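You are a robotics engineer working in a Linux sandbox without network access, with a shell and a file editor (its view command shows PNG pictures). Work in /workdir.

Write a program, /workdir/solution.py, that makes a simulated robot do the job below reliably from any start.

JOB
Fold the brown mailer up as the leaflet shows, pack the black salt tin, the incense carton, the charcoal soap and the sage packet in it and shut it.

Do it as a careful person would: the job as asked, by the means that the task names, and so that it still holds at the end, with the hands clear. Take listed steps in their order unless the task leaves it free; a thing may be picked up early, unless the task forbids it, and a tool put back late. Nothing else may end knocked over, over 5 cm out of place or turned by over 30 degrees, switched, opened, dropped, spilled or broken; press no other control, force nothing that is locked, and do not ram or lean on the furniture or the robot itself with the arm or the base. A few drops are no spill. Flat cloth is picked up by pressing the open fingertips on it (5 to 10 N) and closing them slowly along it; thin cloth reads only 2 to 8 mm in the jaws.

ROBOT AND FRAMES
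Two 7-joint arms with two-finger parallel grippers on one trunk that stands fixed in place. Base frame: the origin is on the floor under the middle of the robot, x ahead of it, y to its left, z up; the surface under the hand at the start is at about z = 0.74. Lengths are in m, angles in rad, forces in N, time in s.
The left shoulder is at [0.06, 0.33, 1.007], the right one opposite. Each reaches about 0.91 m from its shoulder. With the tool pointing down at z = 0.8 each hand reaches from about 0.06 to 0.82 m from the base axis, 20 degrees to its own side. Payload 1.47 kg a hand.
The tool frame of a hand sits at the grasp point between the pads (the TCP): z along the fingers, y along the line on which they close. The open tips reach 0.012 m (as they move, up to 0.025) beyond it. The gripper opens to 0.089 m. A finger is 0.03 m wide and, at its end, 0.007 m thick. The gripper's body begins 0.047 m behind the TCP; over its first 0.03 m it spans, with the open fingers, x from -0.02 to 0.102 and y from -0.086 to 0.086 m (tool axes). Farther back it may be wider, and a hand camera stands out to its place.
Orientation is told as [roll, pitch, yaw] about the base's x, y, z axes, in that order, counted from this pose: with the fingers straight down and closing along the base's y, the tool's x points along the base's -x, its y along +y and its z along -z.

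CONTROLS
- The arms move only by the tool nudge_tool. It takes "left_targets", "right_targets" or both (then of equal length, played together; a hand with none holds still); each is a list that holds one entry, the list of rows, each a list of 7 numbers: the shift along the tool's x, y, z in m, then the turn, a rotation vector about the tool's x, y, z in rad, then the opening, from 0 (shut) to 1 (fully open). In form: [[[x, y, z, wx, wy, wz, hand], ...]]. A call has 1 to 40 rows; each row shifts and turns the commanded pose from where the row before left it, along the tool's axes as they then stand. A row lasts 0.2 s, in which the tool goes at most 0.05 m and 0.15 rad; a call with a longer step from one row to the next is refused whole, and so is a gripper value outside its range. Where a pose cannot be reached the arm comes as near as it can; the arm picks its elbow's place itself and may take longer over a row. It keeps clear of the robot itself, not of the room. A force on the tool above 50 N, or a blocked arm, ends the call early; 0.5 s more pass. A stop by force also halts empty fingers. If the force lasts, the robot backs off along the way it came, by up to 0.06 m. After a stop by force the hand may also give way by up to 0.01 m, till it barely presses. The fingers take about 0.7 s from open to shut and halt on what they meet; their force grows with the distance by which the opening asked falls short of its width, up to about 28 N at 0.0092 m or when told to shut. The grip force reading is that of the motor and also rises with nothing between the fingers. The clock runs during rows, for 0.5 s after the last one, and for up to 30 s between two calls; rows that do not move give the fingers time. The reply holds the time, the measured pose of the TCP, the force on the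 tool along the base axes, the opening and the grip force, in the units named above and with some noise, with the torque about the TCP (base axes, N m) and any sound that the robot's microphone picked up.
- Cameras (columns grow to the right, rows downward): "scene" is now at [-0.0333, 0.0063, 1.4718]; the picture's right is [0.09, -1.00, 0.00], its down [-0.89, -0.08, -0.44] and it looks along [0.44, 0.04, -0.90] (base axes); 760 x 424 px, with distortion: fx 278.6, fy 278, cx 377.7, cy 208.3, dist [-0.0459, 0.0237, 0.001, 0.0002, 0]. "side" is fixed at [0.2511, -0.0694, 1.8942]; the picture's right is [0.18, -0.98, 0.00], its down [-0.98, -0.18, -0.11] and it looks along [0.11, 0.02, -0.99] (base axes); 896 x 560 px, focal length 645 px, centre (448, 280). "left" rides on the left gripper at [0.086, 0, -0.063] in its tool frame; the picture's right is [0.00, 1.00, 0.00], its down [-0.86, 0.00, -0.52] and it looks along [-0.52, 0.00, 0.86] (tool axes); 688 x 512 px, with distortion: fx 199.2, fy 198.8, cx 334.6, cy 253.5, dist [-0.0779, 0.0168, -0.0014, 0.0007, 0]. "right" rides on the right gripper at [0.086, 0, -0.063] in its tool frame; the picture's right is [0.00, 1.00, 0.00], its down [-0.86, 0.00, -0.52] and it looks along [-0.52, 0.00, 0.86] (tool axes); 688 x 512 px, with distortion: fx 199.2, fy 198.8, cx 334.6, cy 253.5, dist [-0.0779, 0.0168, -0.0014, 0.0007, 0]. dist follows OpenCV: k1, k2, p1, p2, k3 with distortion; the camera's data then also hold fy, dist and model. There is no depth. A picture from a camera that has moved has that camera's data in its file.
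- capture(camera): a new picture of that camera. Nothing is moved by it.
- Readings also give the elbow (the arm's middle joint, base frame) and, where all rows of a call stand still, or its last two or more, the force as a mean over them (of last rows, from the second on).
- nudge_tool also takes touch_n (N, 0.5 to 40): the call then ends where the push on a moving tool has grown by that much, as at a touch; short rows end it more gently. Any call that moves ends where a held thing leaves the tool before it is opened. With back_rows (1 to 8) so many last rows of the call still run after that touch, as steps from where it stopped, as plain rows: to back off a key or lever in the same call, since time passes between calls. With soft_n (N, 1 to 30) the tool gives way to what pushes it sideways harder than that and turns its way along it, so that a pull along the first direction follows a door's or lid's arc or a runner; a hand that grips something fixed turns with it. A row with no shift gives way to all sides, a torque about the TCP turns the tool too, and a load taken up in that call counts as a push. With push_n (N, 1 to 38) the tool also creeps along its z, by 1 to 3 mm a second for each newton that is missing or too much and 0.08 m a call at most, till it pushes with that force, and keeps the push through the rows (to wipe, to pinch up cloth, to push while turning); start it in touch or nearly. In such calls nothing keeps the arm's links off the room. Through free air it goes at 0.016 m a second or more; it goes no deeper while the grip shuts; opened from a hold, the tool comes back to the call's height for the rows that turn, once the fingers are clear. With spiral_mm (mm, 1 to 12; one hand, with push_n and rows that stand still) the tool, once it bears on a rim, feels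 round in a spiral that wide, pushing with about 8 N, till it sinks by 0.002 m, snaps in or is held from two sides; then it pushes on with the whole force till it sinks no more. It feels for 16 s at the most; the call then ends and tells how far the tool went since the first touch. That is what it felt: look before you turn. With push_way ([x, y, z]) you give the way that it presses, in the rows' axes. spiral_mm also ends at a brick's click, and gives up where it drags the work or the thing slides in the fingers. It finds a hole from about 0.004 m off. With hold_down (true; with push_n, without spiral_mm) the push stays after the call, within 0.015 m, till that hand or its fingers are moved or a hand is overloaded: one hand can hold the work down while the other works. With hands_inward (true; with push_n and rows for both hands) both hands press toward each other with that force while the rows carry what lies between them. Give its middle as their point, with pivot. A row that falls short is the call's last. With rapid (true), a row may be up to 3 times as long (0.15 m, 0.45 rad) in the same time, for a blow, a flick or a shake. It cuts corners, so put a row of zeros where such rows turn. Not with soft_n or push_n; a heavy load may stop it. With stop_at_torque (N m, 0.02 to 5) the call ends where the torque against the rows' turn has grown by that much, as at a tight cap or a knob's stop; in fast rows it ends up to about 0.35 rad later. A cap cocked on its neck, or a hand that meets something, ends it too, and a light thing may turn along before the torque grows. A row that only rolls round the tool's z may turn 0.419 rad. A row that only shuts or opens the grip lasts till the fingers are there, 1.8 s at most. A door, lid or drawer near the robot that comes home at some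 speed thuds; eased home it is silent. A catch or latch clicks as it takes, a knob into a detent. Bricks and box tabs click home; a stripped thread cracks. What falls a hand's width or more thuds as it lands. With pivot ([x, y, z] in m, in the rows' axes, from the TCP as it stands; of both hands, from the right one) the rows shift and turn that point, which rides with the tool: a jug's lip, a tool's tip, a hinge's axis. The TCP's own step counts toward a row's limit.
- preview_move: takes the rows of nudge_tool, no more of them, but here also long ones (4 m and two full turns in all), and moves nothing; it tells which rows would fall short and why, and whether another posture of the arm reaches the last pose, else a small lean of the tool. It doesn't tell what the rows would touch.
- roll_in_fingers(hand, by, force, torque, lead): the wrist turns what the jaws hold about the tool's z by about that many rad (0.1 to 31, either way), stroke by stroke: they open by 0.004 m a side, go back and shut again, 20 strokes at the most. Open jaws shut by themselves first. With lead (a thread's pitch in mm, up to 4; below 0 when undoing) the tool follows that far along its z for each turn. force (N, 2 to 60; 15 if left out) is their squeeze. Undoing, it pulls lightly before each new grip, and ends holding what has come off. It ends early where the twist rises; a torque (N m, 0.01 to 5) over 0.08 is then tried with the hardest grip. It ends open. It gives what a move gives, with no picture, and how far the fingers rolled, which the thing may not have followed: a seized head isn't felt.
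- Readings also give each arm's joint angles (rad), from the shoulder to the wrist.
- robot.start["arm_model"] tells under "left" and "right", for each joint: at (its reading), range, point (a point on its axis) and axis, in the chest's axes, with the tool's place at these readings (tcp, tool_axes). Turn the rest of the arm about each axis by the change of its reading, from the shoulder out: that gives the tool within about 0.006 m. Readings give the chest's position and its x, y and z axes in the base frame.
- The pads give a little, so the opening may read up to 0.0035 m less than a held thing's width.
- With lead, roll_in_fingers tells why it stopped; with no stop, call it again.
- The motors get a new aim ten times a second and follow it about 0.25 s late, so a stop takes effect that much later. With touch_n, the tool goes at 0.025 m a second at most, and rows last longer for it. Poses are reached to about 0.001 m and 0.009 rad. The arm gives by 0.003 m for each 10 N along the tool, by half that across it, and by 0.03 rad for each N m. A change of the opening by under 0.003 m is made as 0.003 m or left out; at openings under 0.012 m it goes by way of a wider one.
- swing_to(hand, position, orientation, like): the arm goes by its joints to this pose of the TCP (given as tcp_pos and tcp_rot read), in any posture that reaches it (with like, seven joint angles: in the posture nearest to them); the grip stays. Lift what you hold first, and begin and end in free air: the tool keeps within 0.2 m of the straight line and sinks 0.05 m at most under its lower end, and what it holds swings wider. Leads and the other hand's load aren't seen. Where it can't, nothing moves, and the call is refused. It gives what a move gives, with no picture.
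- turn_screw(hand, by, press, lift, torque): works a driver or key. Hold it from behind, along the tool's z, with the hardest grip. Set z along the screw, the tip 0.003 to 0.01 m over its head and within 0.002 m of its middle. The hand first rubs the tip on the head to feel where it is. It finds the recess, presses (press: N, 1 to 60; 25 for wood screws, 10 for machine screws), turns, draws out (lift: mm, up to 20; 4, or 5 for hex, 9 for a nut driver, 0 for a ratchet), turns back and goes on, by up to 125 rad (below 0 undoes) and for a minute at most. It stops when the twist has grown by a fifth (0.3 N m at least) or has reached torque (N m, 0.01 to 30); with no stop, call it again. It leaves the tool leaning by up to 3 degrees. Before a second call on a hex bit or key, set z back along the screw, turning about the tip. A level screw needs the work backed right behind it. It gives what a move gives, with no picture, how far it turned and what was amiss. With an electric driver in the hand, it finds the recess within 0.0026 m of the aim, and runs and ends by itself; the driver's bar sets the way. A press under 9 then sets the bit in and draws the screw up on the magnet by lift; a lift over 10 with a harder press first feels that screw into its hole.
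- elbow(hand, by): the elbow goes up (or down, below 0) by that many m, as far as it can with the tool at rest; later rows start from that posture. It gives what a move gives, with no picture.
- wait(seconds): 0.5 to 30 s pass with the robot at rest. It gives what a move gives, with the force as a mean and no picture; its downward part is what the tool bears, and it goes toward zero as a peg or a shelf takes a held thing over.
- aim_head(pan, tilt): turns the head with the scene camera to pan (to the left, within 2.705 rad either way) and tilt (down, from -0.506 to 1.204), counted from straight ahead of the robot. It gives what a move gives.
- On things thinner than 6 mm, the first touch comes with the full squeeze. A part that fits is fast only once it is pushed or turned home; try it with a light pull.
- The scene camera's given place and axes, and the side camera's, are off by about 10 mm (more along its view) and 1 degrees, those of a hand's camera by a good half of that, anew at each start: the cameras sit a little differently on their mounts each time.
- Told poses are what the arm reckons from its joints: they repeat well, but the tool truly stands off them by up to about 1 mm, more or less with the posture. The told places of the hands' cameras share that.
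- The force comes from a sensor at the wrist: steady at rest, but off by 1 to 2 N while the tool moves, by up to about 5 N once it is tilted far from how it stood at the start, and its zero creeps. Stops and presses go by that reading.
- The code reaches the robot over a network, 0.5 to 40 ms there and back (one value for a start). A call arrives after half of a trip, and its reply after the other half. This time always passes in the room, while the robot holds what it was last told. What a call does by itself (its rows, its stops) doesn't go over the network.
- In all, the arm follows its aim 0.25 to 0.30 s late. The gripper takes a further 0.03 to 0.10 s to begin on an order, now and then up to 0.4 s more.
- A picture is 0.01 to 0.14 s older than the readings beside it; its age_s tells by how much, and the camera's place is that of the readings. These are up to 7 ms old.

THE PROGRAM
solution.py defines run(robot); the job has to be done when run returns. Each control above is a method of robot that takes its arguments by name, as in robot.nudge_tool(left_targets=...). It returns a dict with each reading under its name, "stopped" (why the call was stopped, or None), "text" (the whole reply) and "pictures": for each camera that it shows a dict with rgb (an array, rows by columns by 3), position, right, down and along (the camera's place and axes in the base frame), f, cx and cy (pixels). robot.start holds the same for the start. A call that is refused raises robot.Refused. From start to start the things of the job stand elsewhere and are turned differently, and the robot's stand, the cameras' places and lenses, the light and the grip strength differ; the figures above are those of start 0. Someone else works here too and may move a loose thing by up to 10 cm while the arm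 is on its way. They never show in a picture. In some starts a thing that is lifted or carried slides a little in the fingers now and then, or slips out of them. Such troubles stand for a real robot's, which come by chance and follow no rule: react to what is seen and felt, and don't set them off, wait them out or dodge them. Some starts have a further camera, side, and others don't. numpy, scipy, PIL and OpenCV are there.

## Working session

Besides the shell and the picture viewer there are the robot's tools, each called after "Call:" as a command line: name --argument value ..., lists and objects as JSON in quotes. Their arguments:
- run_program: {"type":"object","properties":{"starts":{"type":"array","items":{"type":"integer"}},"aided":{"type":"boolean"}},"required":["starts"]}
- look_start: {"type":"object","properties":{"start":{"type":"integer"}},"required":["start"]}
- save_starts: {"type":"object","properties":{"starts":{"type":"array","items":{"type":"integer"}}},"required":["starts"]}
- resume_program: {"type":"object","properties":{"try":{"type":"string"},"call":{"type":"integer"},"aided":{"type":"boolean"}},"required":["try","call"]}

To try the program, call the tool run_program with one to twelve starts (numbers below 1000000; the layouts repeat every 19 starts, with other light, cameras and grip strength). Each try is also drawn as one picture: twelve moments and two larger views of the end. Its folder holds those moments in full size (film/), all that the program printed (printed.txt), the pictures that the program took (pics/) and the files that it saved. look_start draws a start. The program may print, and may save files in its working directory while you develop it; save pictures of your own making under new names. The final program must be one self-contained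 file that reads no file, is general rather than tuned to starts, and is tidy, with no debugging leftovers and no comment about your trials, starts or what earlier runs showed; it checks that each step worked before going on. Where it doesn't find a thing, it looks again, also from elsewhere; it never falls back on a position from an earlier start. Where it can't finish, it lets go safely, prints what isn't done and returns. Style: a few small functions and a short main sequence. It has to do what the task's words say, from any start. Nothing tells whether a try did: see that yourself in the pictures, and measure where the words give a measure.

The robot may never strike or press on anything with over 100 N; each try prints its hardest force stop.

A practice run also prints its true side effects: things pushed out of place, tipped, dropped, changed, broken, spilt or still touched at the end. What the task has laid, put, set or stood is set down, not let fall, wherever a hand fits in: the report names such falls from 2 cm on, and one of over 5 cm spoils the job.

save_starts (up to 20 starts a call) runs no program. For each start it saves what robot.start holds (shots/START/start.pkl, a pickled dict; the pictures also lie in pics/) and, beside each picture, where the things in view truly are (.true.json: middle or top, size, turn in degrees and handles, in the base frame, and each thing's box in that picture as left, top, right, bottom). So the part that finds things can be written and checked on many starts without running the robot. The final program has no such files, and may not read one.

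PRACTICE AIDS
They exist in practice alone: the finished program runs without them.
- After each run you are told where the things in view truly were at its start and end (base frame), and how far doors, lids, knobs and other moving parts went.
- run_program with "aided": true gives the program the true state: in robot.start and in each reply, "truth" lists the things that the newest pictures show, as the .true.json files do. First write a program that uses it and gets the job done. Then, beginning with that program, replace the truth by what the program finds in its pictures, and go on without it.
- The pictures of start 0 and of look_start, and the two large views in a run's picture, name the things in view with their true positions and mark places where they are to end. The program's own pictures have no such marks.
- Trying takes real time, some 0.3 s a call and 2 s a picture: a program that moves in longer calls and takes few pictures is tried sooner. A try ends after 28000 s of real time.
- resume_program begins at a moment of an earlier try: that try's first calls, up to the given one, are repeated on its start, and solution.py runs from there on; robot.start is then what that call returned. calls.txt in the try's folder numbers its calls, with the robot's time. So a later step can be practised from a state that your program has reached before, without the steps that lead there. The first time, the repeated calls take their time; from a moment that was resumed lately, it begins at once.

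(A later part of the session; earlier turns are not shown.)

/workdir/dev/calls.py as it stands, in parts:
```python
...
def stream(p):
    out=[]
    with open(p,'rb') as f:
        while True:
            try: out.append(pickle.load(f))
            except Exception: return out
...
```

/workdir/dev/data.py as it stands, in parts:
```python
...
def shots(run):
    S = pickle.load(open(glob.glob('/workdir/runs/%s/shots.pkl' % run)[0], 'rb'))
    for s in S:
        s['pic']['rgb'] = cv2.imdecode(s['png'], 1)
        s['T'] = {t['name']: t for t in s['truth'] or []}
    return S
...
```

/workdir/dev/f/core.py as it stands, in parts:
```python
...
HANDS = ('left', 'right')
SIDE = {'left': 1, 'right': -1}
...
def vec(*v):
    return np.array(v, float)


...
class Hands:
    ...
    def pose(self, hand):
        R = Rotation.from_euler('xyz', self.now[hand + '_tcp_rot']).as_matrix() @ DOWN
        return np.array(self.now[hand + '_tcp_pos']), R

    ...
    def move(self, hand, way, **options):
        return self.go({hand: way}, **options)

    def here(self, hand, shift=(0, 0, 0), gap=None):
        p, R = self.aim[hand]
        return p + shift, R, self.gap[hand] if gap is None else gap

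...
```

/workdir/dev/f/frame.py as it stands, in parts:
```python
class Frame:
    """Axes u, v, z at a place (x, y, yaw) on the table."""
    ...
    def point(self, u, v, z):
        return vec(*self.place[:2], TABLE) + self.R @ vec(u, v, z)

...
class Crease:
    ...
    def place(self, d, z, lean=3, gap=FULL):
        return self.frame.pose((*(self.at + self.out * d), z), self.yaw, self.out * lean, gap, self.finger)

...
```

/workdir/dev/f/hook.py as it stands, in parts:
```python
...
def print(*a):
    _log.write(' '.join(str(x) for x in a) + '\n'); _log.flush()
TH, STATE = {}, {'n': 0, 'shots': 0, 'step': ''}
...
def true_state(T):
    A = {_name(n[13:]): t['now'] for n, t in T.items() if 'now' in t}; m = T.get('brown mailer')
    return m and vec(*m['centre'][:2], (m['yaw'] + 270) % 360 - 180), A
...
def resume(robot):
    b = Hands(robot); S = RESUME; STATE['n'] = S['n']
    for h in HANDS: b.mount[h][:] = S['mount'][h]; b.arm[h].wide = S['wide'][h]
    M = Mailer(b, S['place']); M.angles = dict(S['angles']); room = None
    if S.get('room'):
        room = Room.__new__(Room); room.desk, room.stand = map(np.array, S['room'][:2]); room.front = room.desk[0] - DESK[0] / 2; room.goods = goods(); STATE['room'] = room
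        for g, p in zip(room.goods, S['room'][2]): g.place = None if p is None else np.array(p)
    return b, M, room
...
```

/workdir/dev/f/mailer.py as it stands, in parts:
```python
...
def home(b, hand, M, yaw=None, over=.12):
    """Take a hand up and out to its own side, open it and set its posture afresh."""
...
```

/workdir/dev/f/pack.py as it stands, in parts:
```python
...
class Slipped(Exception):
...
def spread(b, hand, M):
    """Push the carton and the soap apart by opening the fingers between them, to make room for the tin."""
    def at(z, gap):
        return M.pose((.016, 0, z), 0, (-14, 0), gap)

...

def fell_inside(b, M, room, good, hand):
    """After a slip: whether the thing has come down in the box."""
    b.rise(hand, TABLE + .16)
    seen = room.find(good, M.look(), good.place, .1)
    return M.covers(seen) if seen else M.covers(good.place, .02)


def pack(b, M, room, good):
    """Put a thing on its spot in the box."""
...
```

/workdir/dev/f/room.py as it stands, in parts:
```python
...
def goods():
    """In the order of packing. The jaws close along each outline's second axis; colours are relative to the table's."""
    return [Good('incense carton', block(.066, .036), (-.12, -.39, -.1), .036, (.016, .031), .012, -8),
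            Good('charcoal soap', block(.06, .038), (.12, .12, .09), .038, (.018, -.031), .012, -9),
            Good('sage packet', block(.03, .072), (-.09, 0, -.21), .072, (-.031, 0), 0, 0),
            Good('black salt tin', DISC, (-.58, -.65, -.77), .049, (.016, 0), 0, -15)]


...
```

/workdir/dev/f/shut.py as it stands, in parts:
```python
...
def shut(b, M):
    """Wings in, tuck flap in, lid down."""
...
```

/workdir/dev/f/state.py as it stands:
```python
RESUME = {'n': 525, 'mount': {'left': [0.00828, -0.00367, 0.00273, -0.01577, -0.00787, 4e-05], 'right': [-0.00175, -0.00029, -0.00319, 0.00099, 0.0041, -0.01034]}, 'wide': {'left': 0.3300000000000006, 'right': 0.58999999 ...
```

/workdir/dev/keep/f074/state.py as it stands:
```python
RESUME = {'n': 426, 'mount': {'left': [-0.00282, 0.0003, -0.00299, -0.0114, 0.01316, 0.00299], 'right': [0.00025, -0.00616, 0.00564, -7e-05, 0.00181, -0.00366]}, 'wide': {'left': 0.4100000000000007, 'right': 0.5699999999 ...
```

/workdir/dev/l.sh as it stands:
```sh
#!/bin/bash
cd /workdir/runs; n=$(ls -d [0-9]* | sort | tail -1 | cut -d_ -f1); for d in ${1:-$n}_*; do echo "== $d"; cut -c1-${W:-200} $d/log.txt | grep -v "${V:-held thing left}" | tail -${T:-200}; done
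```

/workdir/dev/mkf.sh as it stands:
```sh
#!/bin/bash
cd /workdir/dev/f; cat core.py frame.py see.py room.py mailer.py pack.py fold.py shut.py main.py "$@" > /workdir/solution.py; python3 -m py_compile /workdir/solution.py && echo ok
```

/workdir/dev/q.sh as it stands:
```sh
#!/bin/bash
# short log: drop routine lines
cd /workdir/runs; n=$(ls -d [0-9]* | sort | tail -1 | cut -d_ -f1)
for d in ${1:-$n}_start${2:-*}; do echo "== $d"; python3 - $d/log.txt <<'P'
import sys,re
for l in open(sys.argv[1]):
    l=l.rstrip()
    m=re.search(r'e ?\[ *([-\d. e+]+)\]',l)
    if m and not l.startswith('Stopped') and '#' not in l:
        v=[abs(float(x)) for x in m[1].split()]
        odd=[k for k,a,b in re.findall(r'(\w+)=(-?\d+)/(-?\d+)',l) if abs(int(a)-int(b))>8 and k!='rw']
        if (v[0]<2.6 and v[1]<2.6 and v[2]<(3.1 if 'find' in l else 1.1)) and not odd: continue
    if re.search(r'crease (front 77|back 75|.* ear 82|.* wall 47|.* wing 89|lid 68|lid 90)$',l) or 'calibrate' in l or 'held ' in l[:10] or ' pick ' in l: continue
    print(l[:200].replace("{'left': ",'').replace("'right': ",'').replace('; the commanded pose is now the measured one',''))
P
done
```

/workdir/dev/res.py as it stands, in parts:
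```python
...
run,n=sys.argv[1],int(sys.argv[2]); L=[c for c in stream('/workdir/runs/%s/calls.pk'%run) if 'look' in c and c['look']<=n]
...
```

```bash
cd /workdir; cat dev/calls.py; cat dev/res.py; ls runs | tail -15; dev/py dev/calls.py 078_start4 520 580 r | cut -c1-190
```

```text
import pickle, sys, numpy as np
np.set_printoptions(suppress=True, precision=3, linewidth=220)
src=''.join(open('/workdir/dev/f/%s.py'%f).read() for f in 'core frame see'.split()); exec(src)
def stream(p):
    out=[]
    with open(p,'rb') as f:
        while True:
            try: out.append(pickle.load(f))
            except Exception: return out
def pose(c,h): return np.array(c[h+'_tcp_pos']), Rotation.from_euler('xyz', c[h+'_tcp_rot']).as_matrix() @ DOWN
if __name__=='__main__':
    run,a,b=sys.argv[1],int(sys.argv[2]),int(sys.argv[3]); hands=sys.argv[4] if len(sys.argv)>4 else 'lr'; M=Frame((0,0,0))
    for c in stream('/workdir/runs/%s/calls.pk'%run):
        if 'look' in c:
            if c['true'][0] is not None: M=Frame(c['true'][0])
            if a<=c['look']<=b: print('  look',c['look'],c['true'][0],{k:round(v) for k,v in c['true'][1].items() if abs(v)>2})
        elif a<=c['n']<=b:
            s='%d %s %s'%(c['n'],c['who'].split('/')[-1],c['call'][:2])
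            for h in HANDS:
                if h[0] in hands:
                    g=c[h+'_opening']; s+=' |%s tip%s g%.0f F%s'%(h[0],np.round(M.tip(pose(c,h),g)*1e3,1),g*1e3,np.round(M.R.T@c[h+'_force'],1))
                    if 'j' in hands: s+=' q'+str(np.round(c[h+'_joint angles'],2))
            print(s)
"""res.py RUN N [fit] -> dev/f/state.py with the state at the last look up to call N"""
from calls import *
run,n=sys.argv[1],int(sys.argv[2]); L=[c for c in stream('/workdir/runs/%s/calls.pk'%run) if 'look' in c and c['look']<=n]
A={}
for c in L: A.update({k:v for k,v in c['true'][1].items() if abs(v)>2 or k in A})
c=L[-1]; li=lambda x:None if x is None else np.round(x,5).tolist()
fit=len(sys.argv)>3
S=dict(n=n,mount={h:li(m) for h,m in c['mount'].items()},wide={h:float(c.get('wide',{}).get(h,.45)) for h in HANDS},place=li(c['place'] if fit or c['true'][0] is None else c['true'][0]),
  angles={k:float(v) for k,v in (c['angles'] if fit else {**c['angles'],**A}).items()},room=c.get('room') and (li(c['room'][0]),li(c['room'][1]),[li(p) for p in c['room'][2]]))
open('/workdir/dev/f/state.py','w').write('RESUME = %r\n'%S); print(c['look'],c['who'],S['place'],{k:round(v) for k,v in S['angles'].items()})
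073_start1
074_start0
074_start10
075_start0
075_start4
076_start0
076_start4
077_start0
077_start4
078_start0
078_start4
079_start4
080_start4
081_start4
082_start4
521 travel nu |r tip[  6.1 -31.1  89.6] g38 F[ 0.3 -0.4 -1.2]
522 carry nu |r tip[  6.  -31.1  46.4] g38 F[ 0.5 -0.4 -1. ]
523 carry nu |r tip[  6.  -31.3  13.1] g38 F[ 0.4 -0.6 -1. ]
524 set_down nu |r tip[  5.9 -31.2  13.6] g43 F[ 0.5 -0.4 -0.4]
525 set_down nu |r tip[  6.  -31.2  90.2] g43 F[ 0.2 -0.4 -0.6]
526 spread nu |r tip[16.   0.1 49.9] g0 F[ 0.  -0.6 -0.5]
527 spread nu |r tip[15.4 -0.5 13.1] g0 F[ 0.1 -0.7 -0.6]
528 spread nu |r tip[15.8 -0.1 13.2] g55 F[ 0.3 -0.5 -0.5]
529 spread nu |r tip[15.5 -0.8 90.2] g55 F[ 0.3 -0.6 -0.5]
530 pack nu |r tip[ -9.8  -0.9 114.4] g55 F[ 0.3 -0.8 -0.7]
531 travel nu |r tip[ -31.1 -260.2  200.4] g89 F[ 0.7  0.  -0.3]
532 swing sw |r tip[ -30.7 -260.   200.2] g89 F[ 0.4  0.1 -0.2]
533 swing sw |r tip[ 143.8 -464.3  199.9] g89 F[ 0.6  0.2 -0.3]
535 hover nu |r tip[ 143.5 -464.    89.9] g89 F[ 0.5  0.1 -0.1]
537 pick nu |r tip[ 143.9 -464.    40.5] g89 F[ 0.7 -0.1 -0.1]
538 pick nu |r tip[ 144.3 -464.    11.1] g89 F[ 0.7 -0.1 -0.2]
539 pick nu |r tip[ 144.  -463.9    6.1] g76 F[ 0.5  0.2 -0.3]
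540 pick nu |r tip[ 144.  -463.9    5.2] g72 F[0.4 0.1 0. ]
541 travel nu |r tip[ -25.5 -254.9   43.7] g72 F[ 0.7  0.  -0.6]
542 swing sw |r tip[ -25.2 -255.6   49.1] g72 F[ 0.5 -0.2 -0.5]
543 travel nu |r tip[ -25.2 -255.7   49.1] g72 F[ 0.7 -0.2 -0.4]
544 travel nu |r tip[-31.3  -0.1  90.7] g72 F[ 0.6  0.1 -0.8]
  look 546 [0.392 0.034 0.   ] {'front': 90, 'left rim': 92, 'right rim': 91, 'back': 89, 'left front ear': 90, 'left lining': 88, 'right front ear': 90, 'right lining': 88, 'tuck': 10}
548 travel nu |r tip[-31.2   0.4  90.8] g72 F[ 0.7  0.  -0.6]
549 carry nu |r tip[-31.1   0.2  46.5] g72 F[ 0.8 -0.2 -0.3]
550 carry nu |r tip[-30.9   0.1  14.2] g72 F[ 0.6 -0.2 -0.4]
551 set_down nu |r tip[-30.8   0.1  15.7] g77 F[ 0.6  0.1 -0.4]
552 set_down nu |r tip[-31.    0.7  91. ] g77 F[ 0.7  0.  -0.5]
553 pack nu |r tip[-56.4  -1.  115.1] g77 F[ 0.4 -0.4 -0.6]
554 travel nu |r tip[-55.5   0.1 201.5] g89 F[ 0.6 -0.1 -0.4]
555 swing sw |r tip[ -30.6 -260.5  199.9] g89 F[ 0.7 -0.1 -0.5]
556 swing sw |r tip[ -30.6 -260.   199.9] g89 F[ 0.7  0.1 -0.3]
558 hover nu |r tip[ -30.5 -260.   199.9] g89 F[ 0.5  0.1 -0.4]
560 pick nu |r tip[ -30.6 -260.1  199.9] g89 F[ 0.6  0.2 -0.5]
561 pick nu |r tip[ -30.5 -260.1  199.9] g89 F[ 0.6  0.3 -0.5]
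562 pick nu |r tip[ -30.6 -260.   199.9] g89 F[ 0.5  0.3 -0.5]
563 pick nu |r tip[ -30.6 -260.   199.9] g89 F[ 0.6  0.2 -0.4]
564 travel nu |r tip[ -30.5 -260.   199.9] g89 F[ 0.5  0.2 -0.6]
565 swing sw |r tip[ -30.6 -260.   199.9] g89 F[ 0.5  0.3 -0.6]
566 travel nu |r tip[ -30.6 -260.   199.9] g89 F[ 0.6  0.2 -0.5]
567 travel nu |r tip[ -30.6 -260.   199.9] g89 F[ 0.5  0.  -0.5]
  look 569 [0.392 0.034 0.   ] {'back': 89, 'tuck': 10, 'right rim': 91, 'left rim': 92, 'front': 90, 'right lining': 88, 'left lining': 88}
571 travel nu |r tip[ -30.5 -260.   199.9] g89 F[ 0.5  0.1 -0.6]
572 carry nu |r tip[ -30.5 -260.   199.9] g89 F[ 0.4  0.1 -0.6]
573 carry nu |r tip[ -30.5 -260.   199.9] g89 F[ 0.5  0.2 -0.7]
574 set_down nu |r tip[ -30.6 -260.   199.9] g89 F[ 0.5  0.2 -0.6]
575 set_down nu |r tip[ -30.6 -260.   199.9] g89 F[ 0.4  0.1 -0.6]
576 pack nu |r tip[ -30.4 -260.1  199.9] g89 F[ 0.4  0.1 -0.5]
577 travel nu |r tip[ -30.3 -260.1  199.9] g89 F[ 0.4 -0.1 -0.6]
578 swing sw |r tip[ -30.1 -260.1  199.8] g89 F[ 0.6 -0.2 -0.8]
579 travel nu |r tip[ -30.1 -260.1  199.8] g89 F[ 0.7 -0.1 -0.8]
580 swing sw |r tip[ -28.6 -259.1  200. ] g89 F[ 0.2  0.  -0.8]
```

```bash
cd /workdir; python3 - <<'E'
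import re
p='dev/f/pack.py'; s=open(p).read()
old=s[s.index("        return M.pose((.016, 0, z), 0, (-14, 0), gap)"):s.index("def fell_inside")]
new='''        return M.pose((.013, 0, z), 0, (-12.5, 0), gap)

    b.move(hand, [at(.05, 0)] * 4)
    if not b.move(hand, [at(.0145, 0)], touch_n=6):
        b.move(hand, [at(.0145, gap) for gap in np.linspace(.004, .056, 14).repeat(2)])
    b.move(hand, [at(.09, b.gap[hand])], step=.01)


'''
s=s.replace(old,new); open(p,'w').write(s)
E
dev/py dev/res.py 078_start4 525 fit
cat > dev/f/e.py <<'E'
def where(b, M, tag):
    STATE['fresh'] = {}
    for c in ('right', 'left', 'side'): b.robot.capture(camera=c if c in b.robot.start['pictures'] or c in HANDS else 'scene')
    p = true_state(TH)[0]; F = Frame(p)
    print(STATE['n'], tag, [(n[:6], np.round((np.array(t['centre']) - F.point(0, 0, 0)) @ F.R * 1e3, 1), t.get('yaw')) for n, t in STATE['fresh'].items() if n in ('incense carton', 'charcoal soap', 'black salt tin', 'sage packet')])
def run(robot):
    b, M, room = resume(robot); hand = 'right'
    room.goods[1].place = None
    spread(b, hand, M); where(b, M, 'spread')
    b.move(hand, [b.here(hand, M.R @ vec(-.025, 0, .025))]); home(b, hand, M, SIDE[hand] * 40)
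    for g in room.goods[2:]:
        pack(b, M, room, g); where(b, M, g.name)
    shut(b, M); where(b, M, 'end')
E
dev/mkf.sh hook.py state.py e.py
```

```text
519 pack/put_in [0.392, 0.03468, -0.03612] {'front': 90, 'back': 89, 'tuck': 9, 'lid': 0, 'left back ear': 90, 'left front ear': 90, 'right back ear': 90, 'right front ear': 90, 'left wall': 90, 'left rim': 90, 'left lining': 90, 'right wall': 90, 'right rim': 90, 'right lining': 90}
ok
```

Call:
resume_program --try "078_start4" --call 525 --aided true

```text
start 4: the program ran to its end; ended at 1136 s after 149 calls; force stops 0; side effects: none; picture: runs/083_start4/film.png
truly, at the start (base frame, m): brown mailer middle [0.477, -0.071, 0.741], turned -116.0 degrees; black salt tin middle [0.622, 0.19, 0.749], turned 125.0 degrees; brown mailer inside top [0.481, -0.073, 0.743], turned -116.0 degrees; incense carton middle [0.492, 0.218, 0.749], turned -90.0 degrees; charcoal soap middle [0.399, -0.412, 0.749], turned 147.0 degrees; sage packet middle [0.535, -0.429, 0.749], turned 103.0 degrees; brown mailer left front ear middle [0.451, 0.071, 0.741], turned to -0.0 degrees (shut 90.0, open 0.0); brown mailer left outer wall middle [0.533, 0.041, 0.741], turned to -0.0 degrees (shut 90.0, open 0.0); brown mailer left wall top middle [0.548, 0.072, 0.741], turned to 0.0 degrees (shut 90.0, open 0.0); brown mailer left inner wall middle [0.564, 0.103, 0.741], turned to 0.0 degrees (shut 90.0, open 0.0); brown mailer front wall middle [0.399, -0.032, 0.741], turned to 0.0 degrees (shut 90.0, open 0.0); brown mailer left back ear middle [0.606, -0.006, 0.741], turned to 0.0 degrees (shut 90.0, open 0.0); brown mailer right inner wall middle [0.391, -0.245, 0.741], turned to 0.0 degrees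 (shut 90.0, open 0.0); brown mailer right wall top middle [0.407, -0.214, 0.741], turned to 0.0 degrees (shut 90.0, open 0.0); brown mailer back wall middle [0.557, -0.11, 0.741], turned to -0.0 degrees (shut 90.0, open 0.0); brown mailer right outer wall middle [0.422, -0.183, 0.741], turned to -0.0 degrees (shut 90.0, open 0.0)
truly, at the end (base frame, m): brown mailer middle [0.387, 0.033, 0.741], turned -89.0 degrees; black salt tin middle [0.401, 0.034, 0.753], turned 83.0 degrees; brown mailer inside top [0.391, 0.033, 0.743], turned -89.0 degrees; incense carton middle [0.404, 0.087, 0.752], turned 179.0 degrees; sage packet middle [0.354, 0.032, 0.752], turned 92.0 degrees; brown mailer right wall top middle [0.388, -0.057, 0.804], turned to 94.1 degrees (shut 90.0, open 0.0); brown mailer left wall top middle [0.386, 0.123, 0.804], turned to 93.3 degrees (shut 90.0, open 0.0); brown mailer right outer wall middle [0.388, -0.061, 0.773], turned to 89.6 degrees (shut 90.0, open 0.0); brown mailer left outer wall middle [0.386, 0.126, 0.773], turned to 89.6 degrees (shut 90.0, open 0.0); brown mailer right lid wing middle [0.389, -0.049, 0.779], turned to 89.0 degrees (shut 90.0, open 0.0); brown mailer left lid wing middle [0.387, 0.115, 0.779], turned to 89.0 degrees (shut 90.0, open 0.0); brown mailer right inner wall middle [0.388, -0.053, 0.773], turned to 85.2 degrees (shut 90.0, open 0.0); brown mailer left inner wall middle [0.386, 0.119, 0.773], turned to 86.1 degrees (shut 90.0, open 0.0); brown mailer lid middle [0.387, 0.033, 0.802], turned to 91.5 degrees (shut 90.0, open 0.0); brown mailer front wall middle [0.33, 0.032, 0.773], turned to 89.7 degrees (shut 90.0, open 0.0); brown mailer tuck flap middle [0.333, 0.032, 0.772], turned to 88.1 degrees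 (shut 90.0, open 0.0)
truly, parts that move: brown mailer left front ear turns from 90 (shut) to 0 (open) degrees: -0 at the start, -0 to 90.1 on the way, 89.5 at the end; brown mailer left outer wall turns from 90 (shut) to 0 (open) degrees: -0 at the start, -0 to 90.4 on the way, 89.6 at the end; brown mailer left wall top turns from 90 (shut) to 0 (open) degrees: 0 at the start, 0 to 94.2 on the way, 93.3 at the end; brown mailer left inner wall turns from 90 (shut) to 0 (open) degrees: 0 at the start, 0 to 87.9 on the way, 86.1 at the end; brown mailer front wall turns from 90 (shut) to 0 (open) degrees: 0 at the start, 0 to 89.8 on the way, 89.7 at the end; brown mailer left back ear turns from 90 (shut) to 0 (open) degrees: 0 at the start, 0 to 90.1 on the way, 89.5 at the end; brown mailer right inner wall turns from 90 (shut) to 0 (open) degrees: 0 at the start, 0 to 88.2 on the way, 85.2 at the end; brown mailer right wall top turns from 90 (shut) to 0 (open) degrees: 0 at the start, 0 to 94.4 on the way, 94.1 at the end
```

```bash
cd /workdir; W=330 dev/l.sh
```

```text
== 083_start4
532 spread [('black ', array([298., 205.,  10.]), 130.0), ('incens', array([17., 53., 12.]), 178.0), ('charco', array([ 21., -56.,  12.]), -178.0), ('sage p', array([ 143., -465.,    9.]), 103.0)]
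539 find sage packet e [1.1 0.8 1. ]
543 pick sage packet right [ 0.536 -0.428 14.   ] 0.0716 6.6
549 pack/put_in e[ 0.4 -1.  -0.1] back=89/89 front=90/90 ll=88/90 lr=91/90 lw=90/90 rl=88/90 rr=91/90 rw=90/90 tuck=10/9
    held sage packet [-1.8 -0.1  6.5] 0
560 sage packet [('black ', array([298., 205.,  10.]), 130.0), ('incens', array([17., 53., 12.]), 178.0), ('charco', array([ 21., -56.,  12.]), -178.0), ('sage p', array([-31.,  -1.,  12.]), 92.0)]
564 find black salt tin e [-0.2 -0.1  0. ]
568 pick black salt tin left [ 0.69   0.241 46.066] 0.0481 18.4
574 pack/put_in e[0.9 0.5 0.1] 
    held black salt tin [4.9 0.6 6.5] 0
585 black salt tin [('black ', array([15.,  0., 13.]), 82.0), ('incens', array([17., 53., 12.]), 179.0), ('charco', array([ 21., -56.,  12.]), -178.0), ('sage p', array([-31.,  -1.,  12.]), 92.0)]
596 shut/fold_wing/hold_wall e[ 0.1 -0.3 -0.1] rbe=90/90 rr=94/90
611 shut e[-0.1  0.1  0.3] lfe=90/90 lg=86/89 rfe=90/90 rl=85/90
611 crease left wing 89
622 shut/fold_wing/hold_wall e[ 0.4  1.1 -0.1] lbe=90/90 lr=94/90
640 shut e[ 0.1  0.6 -0. ] rg=88/89
640 crease right wing 89
648 shut e[-0.6  0.7  0.2] 
660 shut/tuck_in e[ 0.7 -0.4 -0.5] lid=68/68 tuck=104/100
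660 crease lid 68
668 shut e[-2.2  0.3 -0.4] lg=89/89 lid=92/90
668 crease lid 90
674 end [('black ', array([14. ,  0.8, 13. ]), 83.0), ('incens', array([17.9, 53.7, 12. ]), 179.0), ('charco', array([ 20. , -56.4,  12. ]), -178.0), ('sage p', array([-33. ,  -0.4,  12. ]), 92.0)]
```

```bash
cd /workdir; mkdir -p dev/keep/f083; cp dev/f/*.py dev/keep/f083/; dev/mkf.sh hook.py
```

```text
ok
```

Call:
run_program --starts '[14,1,6,8]' --aided true

```text
start 14: the program ran to its end; ended at 1201 s after 697 calls; force stops 0; side effects: none; picture: runs/084_start14/film.png
truly, at the start (base frame, m): brown mailer middle [0.483, 0.144, 0.741], turned -168.0 degrees; black salt tin middle [0.262, 0.178, 0.749], turned 31.0 degrees; brown mailer inside top [0.484, 0.14, 0.743], turned -168.0 degrees; incense carton middle [0.42, 0.324, 0.749], turned -134.0 degrees; charcoal soap middle [0.294, -0.34, 0.749], turned -160.0 degrees; sage packet middle [0.431, -0.434, 0.749], turned 169.0 degrees; brown mailer left front ear middle [0.577, 0.252, 0.741], turned to -0.0 degrees (shut 90.0, open 0.0); brown mailer left wall top middle [0.639, 0.177, 0.741], turned to 0.0 degrees (shut 90.0, open 0.0); brown mailer left outer wall middle [0.605, 0.17, 0.741], turned to -0.0 degrees (shut 90.0, open 0.0); brown mailer left inner wall middle [0.673, 0.184, 0.741], turned to 0.0 degrees (shut 90.0, open 0.0); brown mailer right lid wing middle [0.416, -0.049, 0.741], turned to 0.0 degrees (shut 90.0, open 0.0); brown mailer tuck flap middle [0.536, -0.108, 0.741], turned to -0.0 degrees (shut 90.0, open 0.0); brown mailer front wall middle [0.465, 0.23, 0.741], turned to 0.0 degrees (shut 90.0, open 0.0); brown mailer left back ear middle [0.613, 0.083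, 0.741], turned to 0.0 degrees (shut 90.0, open 0.0); brown mailer lid middle [0.519, -0.027, 0.741], turned to -0.0 degrees (shut 90.0, open 0.0); brown mailer right back ear middle [0.388, 0.035, 0.741], turned to 0.0 degrees (shut 90.0, open 0.0)
truly, at the end (base frame, m): brown mailer middle [0.384, 0.043, 0.741], turned -88.0 degrees; brown mailer lid middle [0.387, 0.043, 0.816], turned to 78.2 degrees (shut 90.0, open 0.0); brown mailer back wall middle [0.441, 0.045, 0.773], turned to 89.7 degrees (shut 90.0, open 0.0); brown mailer right wall top middle [0.388, -0.047, 0.804], turned to 94.0 degrees (shut 90.0, open 0.0); brown mailer left wall top middle [0.38, 0.133, 0.804], turned to 93.6 degrees (shut 90.0, open 0.0); brown mailer right lid wing middle [0.385, -0.04, 0.793], turned to 88.7 degrees (shut 90.0, open 0.0); brown mailer left lid wing middle [0.378, 0.125, 0.793], turned to 88.7 degrees (shut 90.0, open 0.0); brown mailer tuck flap middle [0.332, 0.04, 0.799], turned to 98.8 degrees (shut 90.0, open 0.0); brown mailer right inner wall middle [0.388, -0.044, 0.773], turned to 85.4 degrees (shut 90.0, open 0.0); brown mailer left inner wall middle [0.38, 0.129, 0.773], turned to 85.8 degrees (shut 90.0, open 0.0); brown mailer right outer wall middle [0.388, -0.051, 0.773], turned to 89.6 degrees (shut 90.0, open 0.0); brown mailer left outer wall middle [0.38, 0.136, 0.773], turned to 89.6 degrees (shut 90.0, open 0.0); brown mailer front wall middle [0.327, 0.04, 0.773], turned to 89.9 degrees (shut 90.0, open 0.0)
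truly, parts that move: brown mailer left front ear turns from 90 (shut) to 0 (open) degrees: -0 at the start, -11.8 to 126.5 on the way, 89.5 at the end; brown mailer left wall top turns from 90 (shut) to 0 (open) degrees: 0 at the start, -0.2 to 97.9 on the way, 93.6 at the end; brown mailer left outer wall turns from 90 (shut) to 0 (open) degrees: -0 at the start, -0 to 91.2 on the way, 89.6 at the end; brown mailer left inner wall turns from 90 (shut) to 0 (open) degrees: 0 at the start, 0 to 100 on the way, 85.8 at the end; brown mailer right lid wing turns from 90 (shut) to 0 (open) degrees: 0 at the start, -0.8 to 88.7 on the way, 88.7 at the end; brown mailer tuck flap turns from 90 (shut) to 0 (open) degrees: -0 at the start, -0 to 111.2 on the way, 98.8 at the end; brown mailer front wall turns from 90 (shut) to 0 (open) degrees: 0 at the start, 0 to 140.6 on the way, 89.9 at the end; brown mailer left back ear turns from 90 (shut) to 0 (open) degrees: 0 at the start, -1.2 to 136.4 on the way, 89.5 at the end

start 1: the program ran to its end; ended at 1151 s after 674 calls; force stops 0; side effects: none; picture: runs/084_start1/film.png
truly, at the start (base frame, m): brown mailer middle [0.419, -0.018, 0.741], turned -98.0 degrees; black salt tin middle [0.571, 0.159, 0.749], turned 100.0 degrees; brown mailer inside top [0.423, -0.019, 0.743], turned -98.0 degrees; incense carton middle [0.728, 0.147, 0.749], turned 42.0 degrees; charcoal soap middle [0.416, -0.448, 0.749], turned 25.0 degrees; sage packet middle [0.523, -0.347, 0.749], turned 99.0 degrees; brown mailer left lid wing middle [0.606, 0.063, 0.741], turned to 0.0 degrees (shut 90.0, open 0.0); brown mailer right inner wall middle [0.393, -0.21, 0.741], turned to 0.0 degrees (shut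 90.0, open 0.0); brown mailer left back ear middle [0.52, 0.084, 0.741], turned to 0.0 degrees (shut 90.0, open 0.0); brown mailer right wall top middle [0.397, -0.177, 0.741], turned to 0.0 degrees (shut 90.0, open 0.0); brown mailer left inner wall middle [0.445, 0.174, 0.741], turned to 0.0 degrees (shut 90.0, open 0.0); brown mailer left wall top middle [0.44, 0.14, 0.741], turned to 0.0 degrees (shut 90.0, open 0.0); leaflet middle [0.716, -0.421, 0.873], turned -91.0 degrees; brown mailer right back ear middle [0.489, -0.144, 0.741], turned to 0.0 degrees (shut 90.0, open 0.0); brown mailer left outer wall middle [0.435, 0.106, 0.741], turned to -0.0 degrees (shut 90.0, open 0.0); brown mailer right outer wall middle [0.402, -0.142, 0.741], turned to -0.0 degrees (shut 90.0, open 0.0)
truly, at the end (base frame, m): brown mailer middle [0.383, 0.03, 0.741], turned -90.0 degrees; brown mailer inside top [0.387, 0.03, 0.743], turned -90.0 degrees; brown mailer right wall top middle [0.383, -0.06, 0.804], turned to 94.2 degrees (shut 90.0, open 0.0); brown mailer left wall top middle [0.382, 0.12, 0.804], turned to 93.8 degrees (shut 90.0, open 0.0); brown mailer right outer wall middle [0.383, -0.064, 0.773], turned to 89.6 degrees (shut 90.0, open 0.0); brown mailer left outer wall middle [0.382, 0.123, 0.773], turned to 89.6 degrees (shut 90.0, open 0.0); brown mailer right lid wing middle [0.384, -0.053, 0.779], turned to 89.0 degrees (shut 90.0, open 0.0); brown mailer left lid wing middle [0.384, 0.112, 0.779], turned to 89.0 degrees (shut 90.0, open 0.0); brown mailer right inner wall middle [0.383, -0.057, 0.773], turned to 85.1 degrees (shut 90.0, open 0.0); brown mailer left inner wall middle [0.382, 0.116, 0.773], turned to 85.6 degrees (shut 90.0, open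 0.0); brown mailer lid middle [0.384, 0.03, 0.802], turned to 91.5 degrees (shut 90.0, open 0.0); brown mailer front wall middle [0.326, 0.03, 0.773], turned to 89.7 degrees (shut 90.0, open 0.0); brown mailer tuck flap middle [0.329, 0.03, 0.772], turned to 88.1 degrees (shut 90.0, open 0.0); brown mailer back wall middle [0.439, 0.03, 0.773], turned to 90.7 degrees (shut 90.0, open 0.0); leaflet middle [0.716, -0.421, 0.873], turned -91.0 degrees
truly, parts that move: brown mailer left lid wing turns from 90 (shut) to 0 (open) degrees: 0 at the start, -1.3 to 89 on the way, 89 at the end; brown mailer right inner wall turns from 90 (shut) to 0 (open) degrees: 0 at the start, 0 to 98.8 on the way, 85.1 at the end; brown mailer left back ear turns from 90 (shut) to 0 (open) degrees: 0 at the start, -1.2 to 132.5 on the way, 89.5 at the end; brown mailer right wall top turns from 90 (shut) to 0 (open) degrees: 0 at the start, -0.3 to 99.3 on the way, 94.2 at the end; brown mailer left inner wall turns from 90 (shut) to 0 (open) degrees: 0 at the start, 0 to 99.3 on the way, 85.6 at the end; brown mailer left wall top turns from 90 (shut) to 0 (open) degrees: 0 at the start, -0.2 to 98.7 on the way, 93.8 at the end; brown mailer right back ear turns from 90 (shut) to 0 (open) degrees: 0 at the start, -1.6 to 134.7 on the way, 89.5 at the end; brown mailer left outer wall turns from 90 (shut) to 0 (open) degrees: -0 at the start, -0 to 91.2 on the way, 89.6 at the end

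start 6: the program ran to its end; ended at 1168 s after 707 calls; force stops 0; side effects: none; picture: runs/084_start6/film.png
truly, at the start (base frame, m): brown mailer middle [0.342, -0.034, 0.741], turned -105.0 degrees; black salt tin middle [0.277, 0.276, 0.749], turned -49.0 degrees; brown mailer inside top [0.345, -0.035, 0.743], turned -105.0 degrees; incense carton middle [0.457, 0.366, 0.749], turned -80.0 degrees; charcoal soap middle [0.418, -0.362, 0.749], turned 17.0 degrees; sage packet middle [0.269, -0.432, 0.749], turned -99.0 degrees; brown mailer left back ear middle [0.455, 0.054, 0.741], turned to 0.0 degrees (shut 90.0, open 0.0); brown mailer left wall top middle [0.383, 0.12, 0.741], turned to 0.0 degrees (shut 90.0, open 0.0); brown mailer left inner wall middle [0.392, 0.153, 0.741], turned to 0.0 degrees (shut 90.0, open 0.0); brown mailer left outer wall middle [0.374, 0.086, 0.741], turned to -0.0 degrees (shut 90.0, open 0.0); brown mailer left lid wing middle [0.538, 0.022, 0.741], turned to 0.0 degrees (shut 90.0, open 0.0); brown mailer right back ear middle [0.395, -0.168, 0.741], turned to 0.0 degrees (shut 90.0, open 0.0); brown mailer right lid wing middle [0.483, -0.181, 0.741], turned to 0.0 degrees (shut 90.0, open 0.0); brown mailer left front ear middle [0.288, 0.099, 0.741], turned to -0.0 degrees (shut 90.0, open 0.0); brown mailer back wall middle [0.427, -0.057, 0.741], turned to -0.0 degrees (shut 90.0, open 0.0); brown mailer right outer wall middle [0.309, -0.155, 0.741], turned to -0.0 degrees (shut 90.0, open 0.0)
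truly, at the end (base frame, m): brown mailer middle [0.378, 0.03, 0.741], turned -90.0 degrees; brown mailer inside top [0.382, 0.03, 0.743], turned -90.0 degrees; brown mailer right wall top middle [0.378, -0.06, 0.804], turned to 94.3 degrees (shut 90.0, open 0.0); brown mailer left wall top middle [0.377, 0.12, 0.804], turned to 93.6 degrees (shut 90.0, open 0.0); brown mailer right outer wall middle [0.378, -0.064, 0.773], turned to 89.6 degrees (shut 90.0, open 0.0); brown mailer left outer wall middle [0.377, 0.123, 0.773], turned to 89.6 degrees (shut 90.0, open 0.0); brown mailer right lid wing middle [0.379, -0.052, 0.779], turned to 89.0 degrees (shut 90.0, open 0.0); brown mailer right inner wall middle [0.378, -0.056, 0.773], turned to 85.1 degrees (shut 90.0, open 0.0); brown mailer left inner wall middle [0.377, 0.116, 0.773], turned to 85.8 degrees (shut 90.0, open 0.0); brown mailer lid middle [0.378, 0.03, 0.802], turned to 91.5 degrees (shut 90.0, open 0.0); brown mailer front wall middle [0.321, 0.03, 0.773], turned to 89.7 degrees (shut 90.0, open 0.0); brown mailer tuck flap middle [0.324, 0.03, 0.772], turned to 88.1 degrees (shut 90.0, open 0.0); brown mailer back wall middle [0.434, 0.03, 0.773], turned to 90.7 degrees (shut 90.0, open 0.0); leaflet middle [0.627, -0.446, 0.873], turned -91.0 degrees
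truly, parts that move: brown mailer left back ear turns from 90 (shut) to 0 (open) degrees: 0 at the start, -1.2 to 135.7 on the way, 89.5 at the end; brown mailer left wall top turns from 90 (shut) to 0 (open) degrees: 0 at the start, -0.2 to 98.2 on the way, 93.6 at the end; brown mailer left inner wall turns from 90 (shut) to 0 (open) degrees: 0 at the start, 0 to 102.6 on the way, 85.8 at the end; brown mailer left outer wall turns from 90 (shut) to 0 (open) degrees: -0 at the start, -0.1 to 91.6 on the way, 89.6 at the end; brown mailer left lid wing turns from 90 (shut) to 0 (open) degrees: 0 at the start, -1.4 to 89 on the way, 89 at the end; brown mailer right back ear turns from 90 (shut) to 0 (open) degrees: 0 at the start, -1.7 to 133.3 on the way, 89.5 at the end; brown mailer right lid wing turns from 90 (shut) to 0 (open) degrees: 0 at the start, -0.6 to 89 on the way, 89 at the end; brown mailer left front ear turns from 90 (shut) to 0 (open) degrees: -0 at the start, -10.3 to 128.9 on the way, 89.5 at the end

start 8: the program ran to its end; ended at 1144 s after 683 calls; force stops 0; side effects: none; picture: runs/084_start8/film.png
truly, at the start (base frame, m): brown mailer middle [0.32, -0.033, 0.741], turned -76.0 degrees; black salt tin middle [0.261, 0.266, 0.749], turned -99.0 degrees; brown mailer inside top [0.324, -0.032, 0.743], turned -76.0 degrees; incense carton middle [0.522, 0.197, 0.749], turned -120.0 degrees; charcoal soap middle [0.298, -0.421, 0.749], turned -147.0 degrees; sage packet middle [0.414, -0.455, 0.749], turned -172.0 degrees; leaflet middle [0.585, -0.427, 0.873], turned -92.0 degrees; brown mailer left lid wing middle [0.465, 0.11, 0.741], turned to 0.0 degrees (shut 90.0, open 0.0); brown mailer left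 back ear middle [0.377, 0.099, 0.741], turned to 0.0 degrees (shut 90.0, open 0.0); brown mailer lid middle [0.49, 0.008, 0.741], turned to -0.0 degrees (shut 90.0, open 0.0); brown mailer back wall middle [0.406, -0.012, 0.741], turned to -0.0 degrees (shut 90.0, open 0.0); brown mailer tuck flap middle [0.57, 0.027, 0.741], turned to -0.0 degrees (shut 90.0, open 0.0); brown mailer left outer wall middle [0.291, 0.088, 0.741], turned to -0.0 degrees (shut 90.0, open 0.0); brown mailer left wall top middle [0.283, 0.122, 0.741], turned to 0.0 degrees (shut 90.0, open 0.0); brown mailer left inner wall middle [0.275, 0.155, 0.741], turned to 0.0 degrees (shut 90.0, open 0.0); brown mailer right inner wall middle [0.366, -0.222, 0.741], turned to 0.0 degrees (shut 90.0, open 0.0)
truly, at the end (base frame, m): brown mailer middle [0.356, 0.021, 0.741], turned -85.0 degrees; brown mailer inside top [0.36, 0.022, 0.743], turned -85.0 degrees; brown mailer right wall top middle [0.363, -0.069, 0.804], turned to 93.4 degrees (shut 90.0, open 0.0); brown mailer left wall top middle [0.349, 0.111, 0.804], turned to 93.0 degrees (shut 90.0, open 0.0); brown mailer right outer wall middle [0.363, -0.072, 0.773], turned to 89.6 degrees (shut 90.0, open 0.0); brown mailer left outer wall middle [0.348, 0.115, 0.773], turned to 89.6 degrees (shut 90.0, open 0.0); brown mailer right lid wing middle [0.364, -0.061, 0.779], turned to 89.0 degrees (shut 90.0, open 0.0); brown mailer right inner wall middle [0.362, -0.065, 0.773], turned to 86.0 degrees (shut 90.0, open 0.0); brown mailer left inner wall middle [0.349, 0.107, 0.773], turned to 86.3 degrees (shut 90.0, open 0.0); brown mailer lid middle [0.356, 0.021, 0.802], turned to 91.5 degrees (shut 90.0, open 0.0); brown mailer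 front wall middle [0.299, 0.017, 0.773], turned to 89.8 degrees (shut 90.0, open 0.0); brown mailer tuck flap middle [0.302, 0.017, 0.772], turned to 88.1 degrees (shut 90.0, open 0.0); leaflet middle [0.585, -0.427, 0.873], turned -92.0 degrees; brown mailer back wall middle [0.412, 0.026, 0.773], turned to 90.7 degrees (shut 90.0, open 0.0)
truly, parts that move: brown mailer left lid wing turns from 90 (shut) to 0 (open) degrees: 0 at the start, -1.1 to 89 on the way, 89 at the end; brown mailer left back ear turns from 90 (shut) to 0 (open) degrees: 0 at the start, -1.2 to 133.1 on the way, 89.5 at the end; brown mailer lid turns from 90 (shut) to 0 (open) degrees: -0 at the start, -2.1 to 91.5 on the way, 91.5 at the end; brown mailer back wall turns from 90 (shut) to 0 (open) degrees: -0 at the start, -0 to 91.2 on the way, 90.7 at the end; brown mailer tuck flap turns from 90 (shut) to 0 (open) degrees: -0 at the start, -0 to 106.7 on the way, 88.1 at the end; brown mailer left outer wall turns from 90 (shut) to 0 (open) degrees: -0 at the start, -0 to 91.2 on the way, 89.6 at the end; brown mailer left wall top turns from 90 (shut) to 0 (open) degrees: 0 at the start, -0.2 to 98.1 on the way, 93 at the end; brown mailer left inner wall turns from 90 (shut) to 0 (open) degrees: 0 at the start, 0 to 104.3 on the way, 86.3 at the end
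```

```bash
cd /workdir; dev/q.sh
```

```text
== 084_start1
work (array([0.44, 0.04, 0.  ]), array([0.39, 0.04, 0.  ])) desk [ 0.59 -0.08  0.  ] stand [ 0.72  -0.418  2.   ]
  #56 park/carry/travel: stopped in row 6 (left hand): the held thing left the tool
107 slide (0, 0.195), (0, -0.195)} [ 0.419 -0.018 -7.616] [0.44 0.04 0.  ]
192 slide (0, 0.195), (0, -0.195)} [ 0.442  0.034 -1.51 ] [0.39 0.04 0.  ]
  #438 lock: heard: click, click
  #466 lock: heard: click, click
670 shut e[-3.3  0.4  0.6] lid=92/90
== 084_start14
work (array([0.39, 0.04, 0.  ]), array([0.39, 0.04, 0.  ])) desk [ 0.49 -0.13  0.  ] stand [ 0.65  -0.503 -2.   ]
50 find black salt tin e [-3.4 -0.1  0. ]
78 slide (-0.09, 0.05), (0.255, 0)} [  0.481   0.145 -78.458] [  0.424   0.079 -29.422]
96 slide (0, 0.195), (0, -0.195)} [  0.436   0.099 -42.339] [0.39 0.04 0.  ]
115 slide (0, 0.195), (0, -0.195)} [ 0.391  0.05  -7.845] [0.39 0.04 0.  ]
  #433 lock: heard: click, click
  #460 lock: heard: click, click
557 find black salt tin e [-2.1 -2.7  0. ]
665 shut e[-1.9  0.1  0.2] lg=89/89 lid=78/90
666 crease lid 78
666 crease lid 78
678 crease lid 78
678 crease lid 78
690 crease lid 78
690 crease lid 78
Stopped: the "lid" crease does not stay folded. Not done: shut the mailer.
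== 084_start6
work (array([0.39, 0.04, 0.  ]), array([0.39, 0.04, 0.  ])) desk [ 0.49 -0.08  0.  ] stand [ 0.625 -0.443  0.   ]
56 slide (0, 0.195), (0, -0.125)} [  0.342  -0.035 -15.026] [0.39 0.04 0.  ]
73 slide (0, 0.195), (0, -0.125)} [  0.344  -0.031 -14.518] [0.39 0.04 0.  ]
90 slide (0, 0.195), (0, -0.195)} [  0.347  -0.027 -13.736] [0.39 0.04 0.  ]
107 slide (0, 0.195), (0, -0.195)} [  0.352  -0.021 -13.027] [0.39 0.04 0.  ]
124 slide (0, 0.195), (0, -0.195)} [  0.357  -0.016 -12.344] [0.39 0.04 0.  ]
141 slide (0, 0.195), (0, -0.195)} [  0.36   -0.013 -11.768] [0.39 0.04 0.  ]
158 slide (0, 0.195), (0, -0.195)} [ 0.381  0.018 -5.88 ] [0.39 0.04 0.  ]
  #472 lock: heard: click, click
  #501 lock: heard: click, click
525 find incense carton None
681 shut e[-2.5  0.9  1.1]
703 shut e[-3.2 -0.   1.4] lid=92/90
== 084_start8
work (array([0.37, 0.03, 0.  ]), array([0.37, 0.03, 0.  ])) desk [ 0.49 -0.08  0.  ] stand [ 0.58  -0.423  0.   ]
50 find black salt tin e [ 0.9 -4.9  0. ]
77 slide (0, 0.195), (0, -0.195)} [ 0.32  -0.033 13.557] [0.37 0.03 0.  ]
94 slide (0, 0.195), (0, -0.195)} [ 0.328 -0.025 11.999] [0.37 0.03 0.  ]
111 slide (0, 0.195), (0, -0.195)} [ 0.343 -0.007  8.345] [0.37 0.03 0.  ]
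128 slide (0, 0.195), (0, -0.195)} [0.35  0.001 6.758] [0.37 0.03 0.  ]
  #444 lock: heard: click, click
  #471 lock: heard: click, click
567 find black salt tin e [-4.8 -1.1  0. ]
```

```bash
cd /workdir; cat > dev/items.py <<'E'
from calls import *
for run in sys.argv[1:]:
    print('==', run); F=None; last={}
    for s in stream('/workdir/runs/%s/shots.pk'%run):
        T={t['name']:t for t in s['truth'] or []}
        m=T.get('brown mailer')
        if m: F=Frame((*m['centre'][:2], m['yaw']+90))
        out=[]
        for n in ('incense carton','charcoal soap','sage packet','black salt tin'):
            t=T.get(n)
            if t and m:
                p=np.round((np.array(t['centre'])-F.point(0,0,0))@F.R*1e3); y=(t['yaw']-F.place[2]+45)%90-45
                if abs(p[0])<60 and abs(p[1])<95 and (n not in last or np.abs(last[n]-p).max()>1.5): out.append('%s %s %.0f%s'%(n[:5],p,y if 'tin' not in n else 0,' tilt %s'%t['tilt'] if t.get('tilt') else '')); last[n]=p
        if out: print(s['n'],s['tag'],'; '.join(out))
E
dev/py dev/items.py 084_start14 084_start1 084_start6 084_start8; dev/py dev/calls.py 084_start14 505 530 lr | cut -c1-170
```

```text
== 084_start14
493 pack/put_in incen [15. 30. 93.] -1
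505 pack/pick/hover incen [16. 32. 12.] -1
516 pack/put_in charc [ 19. -29.  93.] -1
532 pack/pick/hover incen [17. 55. 12.] -2; charc [ 20. -55.  12.] 1
543 pack/put_in sage  [-31.   1.  95.] -1
555 pack/pick/hover sage  [-31.  -0.  12.] 1
566 pack/put_in black [17. -1. 95.] 0
586 shut/fold_wing/hold_wall black [18. -0. 13.] 0
655 shut/tuck_in incen [-20.  64.  12.] 1; charc [  8. -52.  12.] 13; sage  [-39.   0.  12.] 0; black [ 0.  8. 13.] 0
== 084_start1
500 pack/put_in incen [18. 30. 94.] 1
512 pack/pick/hover incen [16. 33. 12.] -1
523 pack/put_in charc [ 18. -28.  93.] 0
539 pack/pick/hover incen [16. 55. 12.] -1; charc [ 21. -54.  12.] 2
550 pack/put_in sage  [-29.   1.  95.] -1
562 pack/pick/hover sage  [-28.   1.  12.] 2
574 pack/put_in black [16. -1. 96.] 0
594 shut/fold_wing/hold_wall black [14.  1. 13.] 0
669 shut sage  [-30.   1.  12.] 2
== 084_start6
534 pack/put_in incen [15. 28. 94.] 0
546 pack/pick/hover incen [14. 32. 12.] 0
557 pack/put_in charc [ 17. -29.  93.] 0
573 pack/pick/hover incen [16. 53. 12.] -2; charc [ 20. -56.  12.] 1
584 pack/put_in sage  [-31.   0.  95.] -1
596 pack/pick/hover sage  [-31.   0.  12.] 2
607 pack/put_in black [14. -1. 95.] 0
627 shut/fold_wing/hold_wall incen [16. 55. 13.] -1; black [14.  0. 13.] 0
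== 084_start8
503 pack/put_in incen [15. 31. 94.] 1
515 pack/pick/hover incen [15. 32. 12.] 0
526 pack/put_in charc [ 20. -30.  93.] 0
542 pack/pick/hover incen [16. 54. 12.] -1; charc [ 21. -55.  12.] 1
553 pack/put_in sage  [-30.   1.  95.] 0
565 pack/pick/hover sage  [-30.   1.  12.] 0
576 pack/put_in black [17.  0. 95.] 0
603 shut/fold_wing/hold_wall black [18.  2. 13.] 0
619 shut incen [18. 55. 12.] -1; black [18.  0. 13.] 0
678 shut black [17.  2. 13.] 0
506 hover nu |l tip[-26.7 261.8 199.4] g89 F[ 0.1  0.  -0.2] |r tip[ -72.9 -377.3   89.7] g89 F[-0.1 -0.2  0.3]
508 pick nu |l tip[-26.7 261.8 199.4] g89 F[ 0.1  0.  -0.4] |r tip[ -72.1 -376.6   40.1] g68 F[ 0.1 -0.2  0.2]
509 pick nu |l tip[-26.7 261.8 199.4] g89 F[ 0.  -0.1 -0.2] |r tip[ -71.7 -377.3   10.7] g68 F[ 0.  -0.2  0.4]
510 pick nu |l tip[-26.7 261.8 199.4] g89 F[ 0.  -0.1 -0.3] |r tip[ -72.4 -377.6    6. ] g42 F[ 0.2 -0.2  0.4]
511 pick nu |l tip[-26.7 261.8 199.4] g89 F[ 0.1 -0.2 -0.4] |r tip[ -72.5 -377.6    5.6] g38 F[-0.1 -0.2  0.8]
512 travel nu |l tip[-26.7 261.9 199.4] g89 F[-0.1  0.1 -0.2] |r tip[ -19.7 -243.6   43. ] g38 F[ 0.  -0.3 -0.2]
513 swing sw |l tip[-26.7 261.8 199.4] g89 F[-0.   0.1 -0.1] |r tip[ -27.5 -253.5   48. ] g38 F[-0.3  0.1 -0.1]
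514 travel nu |l tip[-26.7 261.8 199.4] g89 F[-0.   0.1 -0.1] |r tip[ -27.5 -253.5   48.1] g38 F[-0.2  0.2 -0.1]
515 travel nu |l tip[-26.7 261.8 199.4] g89 F[ 0.4  0.2 -0.2] |r tip[  6.1 -29.   88.6] g38 F[-0.1  0.2 -0.2]
  look 517 [ 0.392  0.038 -2.   ] {'right rim': 90, 'right lining': 90, 'back': 89, 'right wall': 90, 'front': 90, 'right back ear': 90, 'tuck': 9, 'right front ear': 90}
519 travel nu |l tip[-26.7 261.8 199.4] g89 F[ 0.1  0.3 -0.1] |r tip[  6.3 -30.5  89.4] g38 F[ 0.1 -0.1 -0.2]
520 carry nu |l tip[-26.6 261.9 199.4] g89 F[ 0.3  0.2 -0.1] |r tip[  6.  -30.8  45.3] g38 F[-0.1  0.1  0. ]
521 carry nu |l tip[-26.6 261.9 199.4] g89 F[ 0.2  0.3 -0.1] |r tip[  6.1 -30.6  13.2] g38 F[-0.   0.2  0.1]
522 set_down nu |l tip[-26.7 261.8 199.4] g89 F[ 0.3  0.3 -0.1] |r tip[  6.  -30.6  13.9] g43 F[-0.1  0.2  0.5]
523 set_down nu |l tip[-26.7 261.8 199.4] g89 F[0.1 0.1 0. ] |r tip[  5.6 -30.8  90.2] g43 F[-0.1 -0.   0.6]
524 spread nu |l tip[-26.7 261.9 199.4] g89 F[0.1 0.2 0. ] |r tip[13.1 -0.  49.8] g0 F[0.1 0.1 0.4]
525 spread nu |l tip[-26.7 261.8 199.4] g89 F[ 0.2  0.4 -0.1] |r tip[13.   0.1 14.4] g0 F[-0.1  0.2  0.7]
526 spread nu |l tip[-26.7 261.8 199.4] g89 F[-0.   0.1  0. ] |r tip[13.2  0.1 14.8] g56 F[-0.   0.1  0.8]
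527 spread nu |l tip[-26.7 261.8 199.4] g89 F[0.1 0.3 0.1] |r tip[12.8  0.5 90. ] g56 F[0.  0.  0.5]
528 pack nu |l tip[-26.6 261.9 199.4] g89 F[ 0.1  0.2 -0.2] |r tip[-12.5  -0.2 114.6] g56 F[0.  0.  0.4]
529 travel nu |l tip[-26.7 261.7 199.4] g89 F[ 0.2  0.1 -0.1] |r tip[ -32.7 -259.6  199.9] g88 F[-0.2 -0.1  0.5]
530 swing sw |l tip[-26.7 261.8 199.4] g89 F[ 0.3  0.  -0.2] |r tip[ -31.1 -259.6  199.6] g88 F[-0.1 -0.1  0.2]
```

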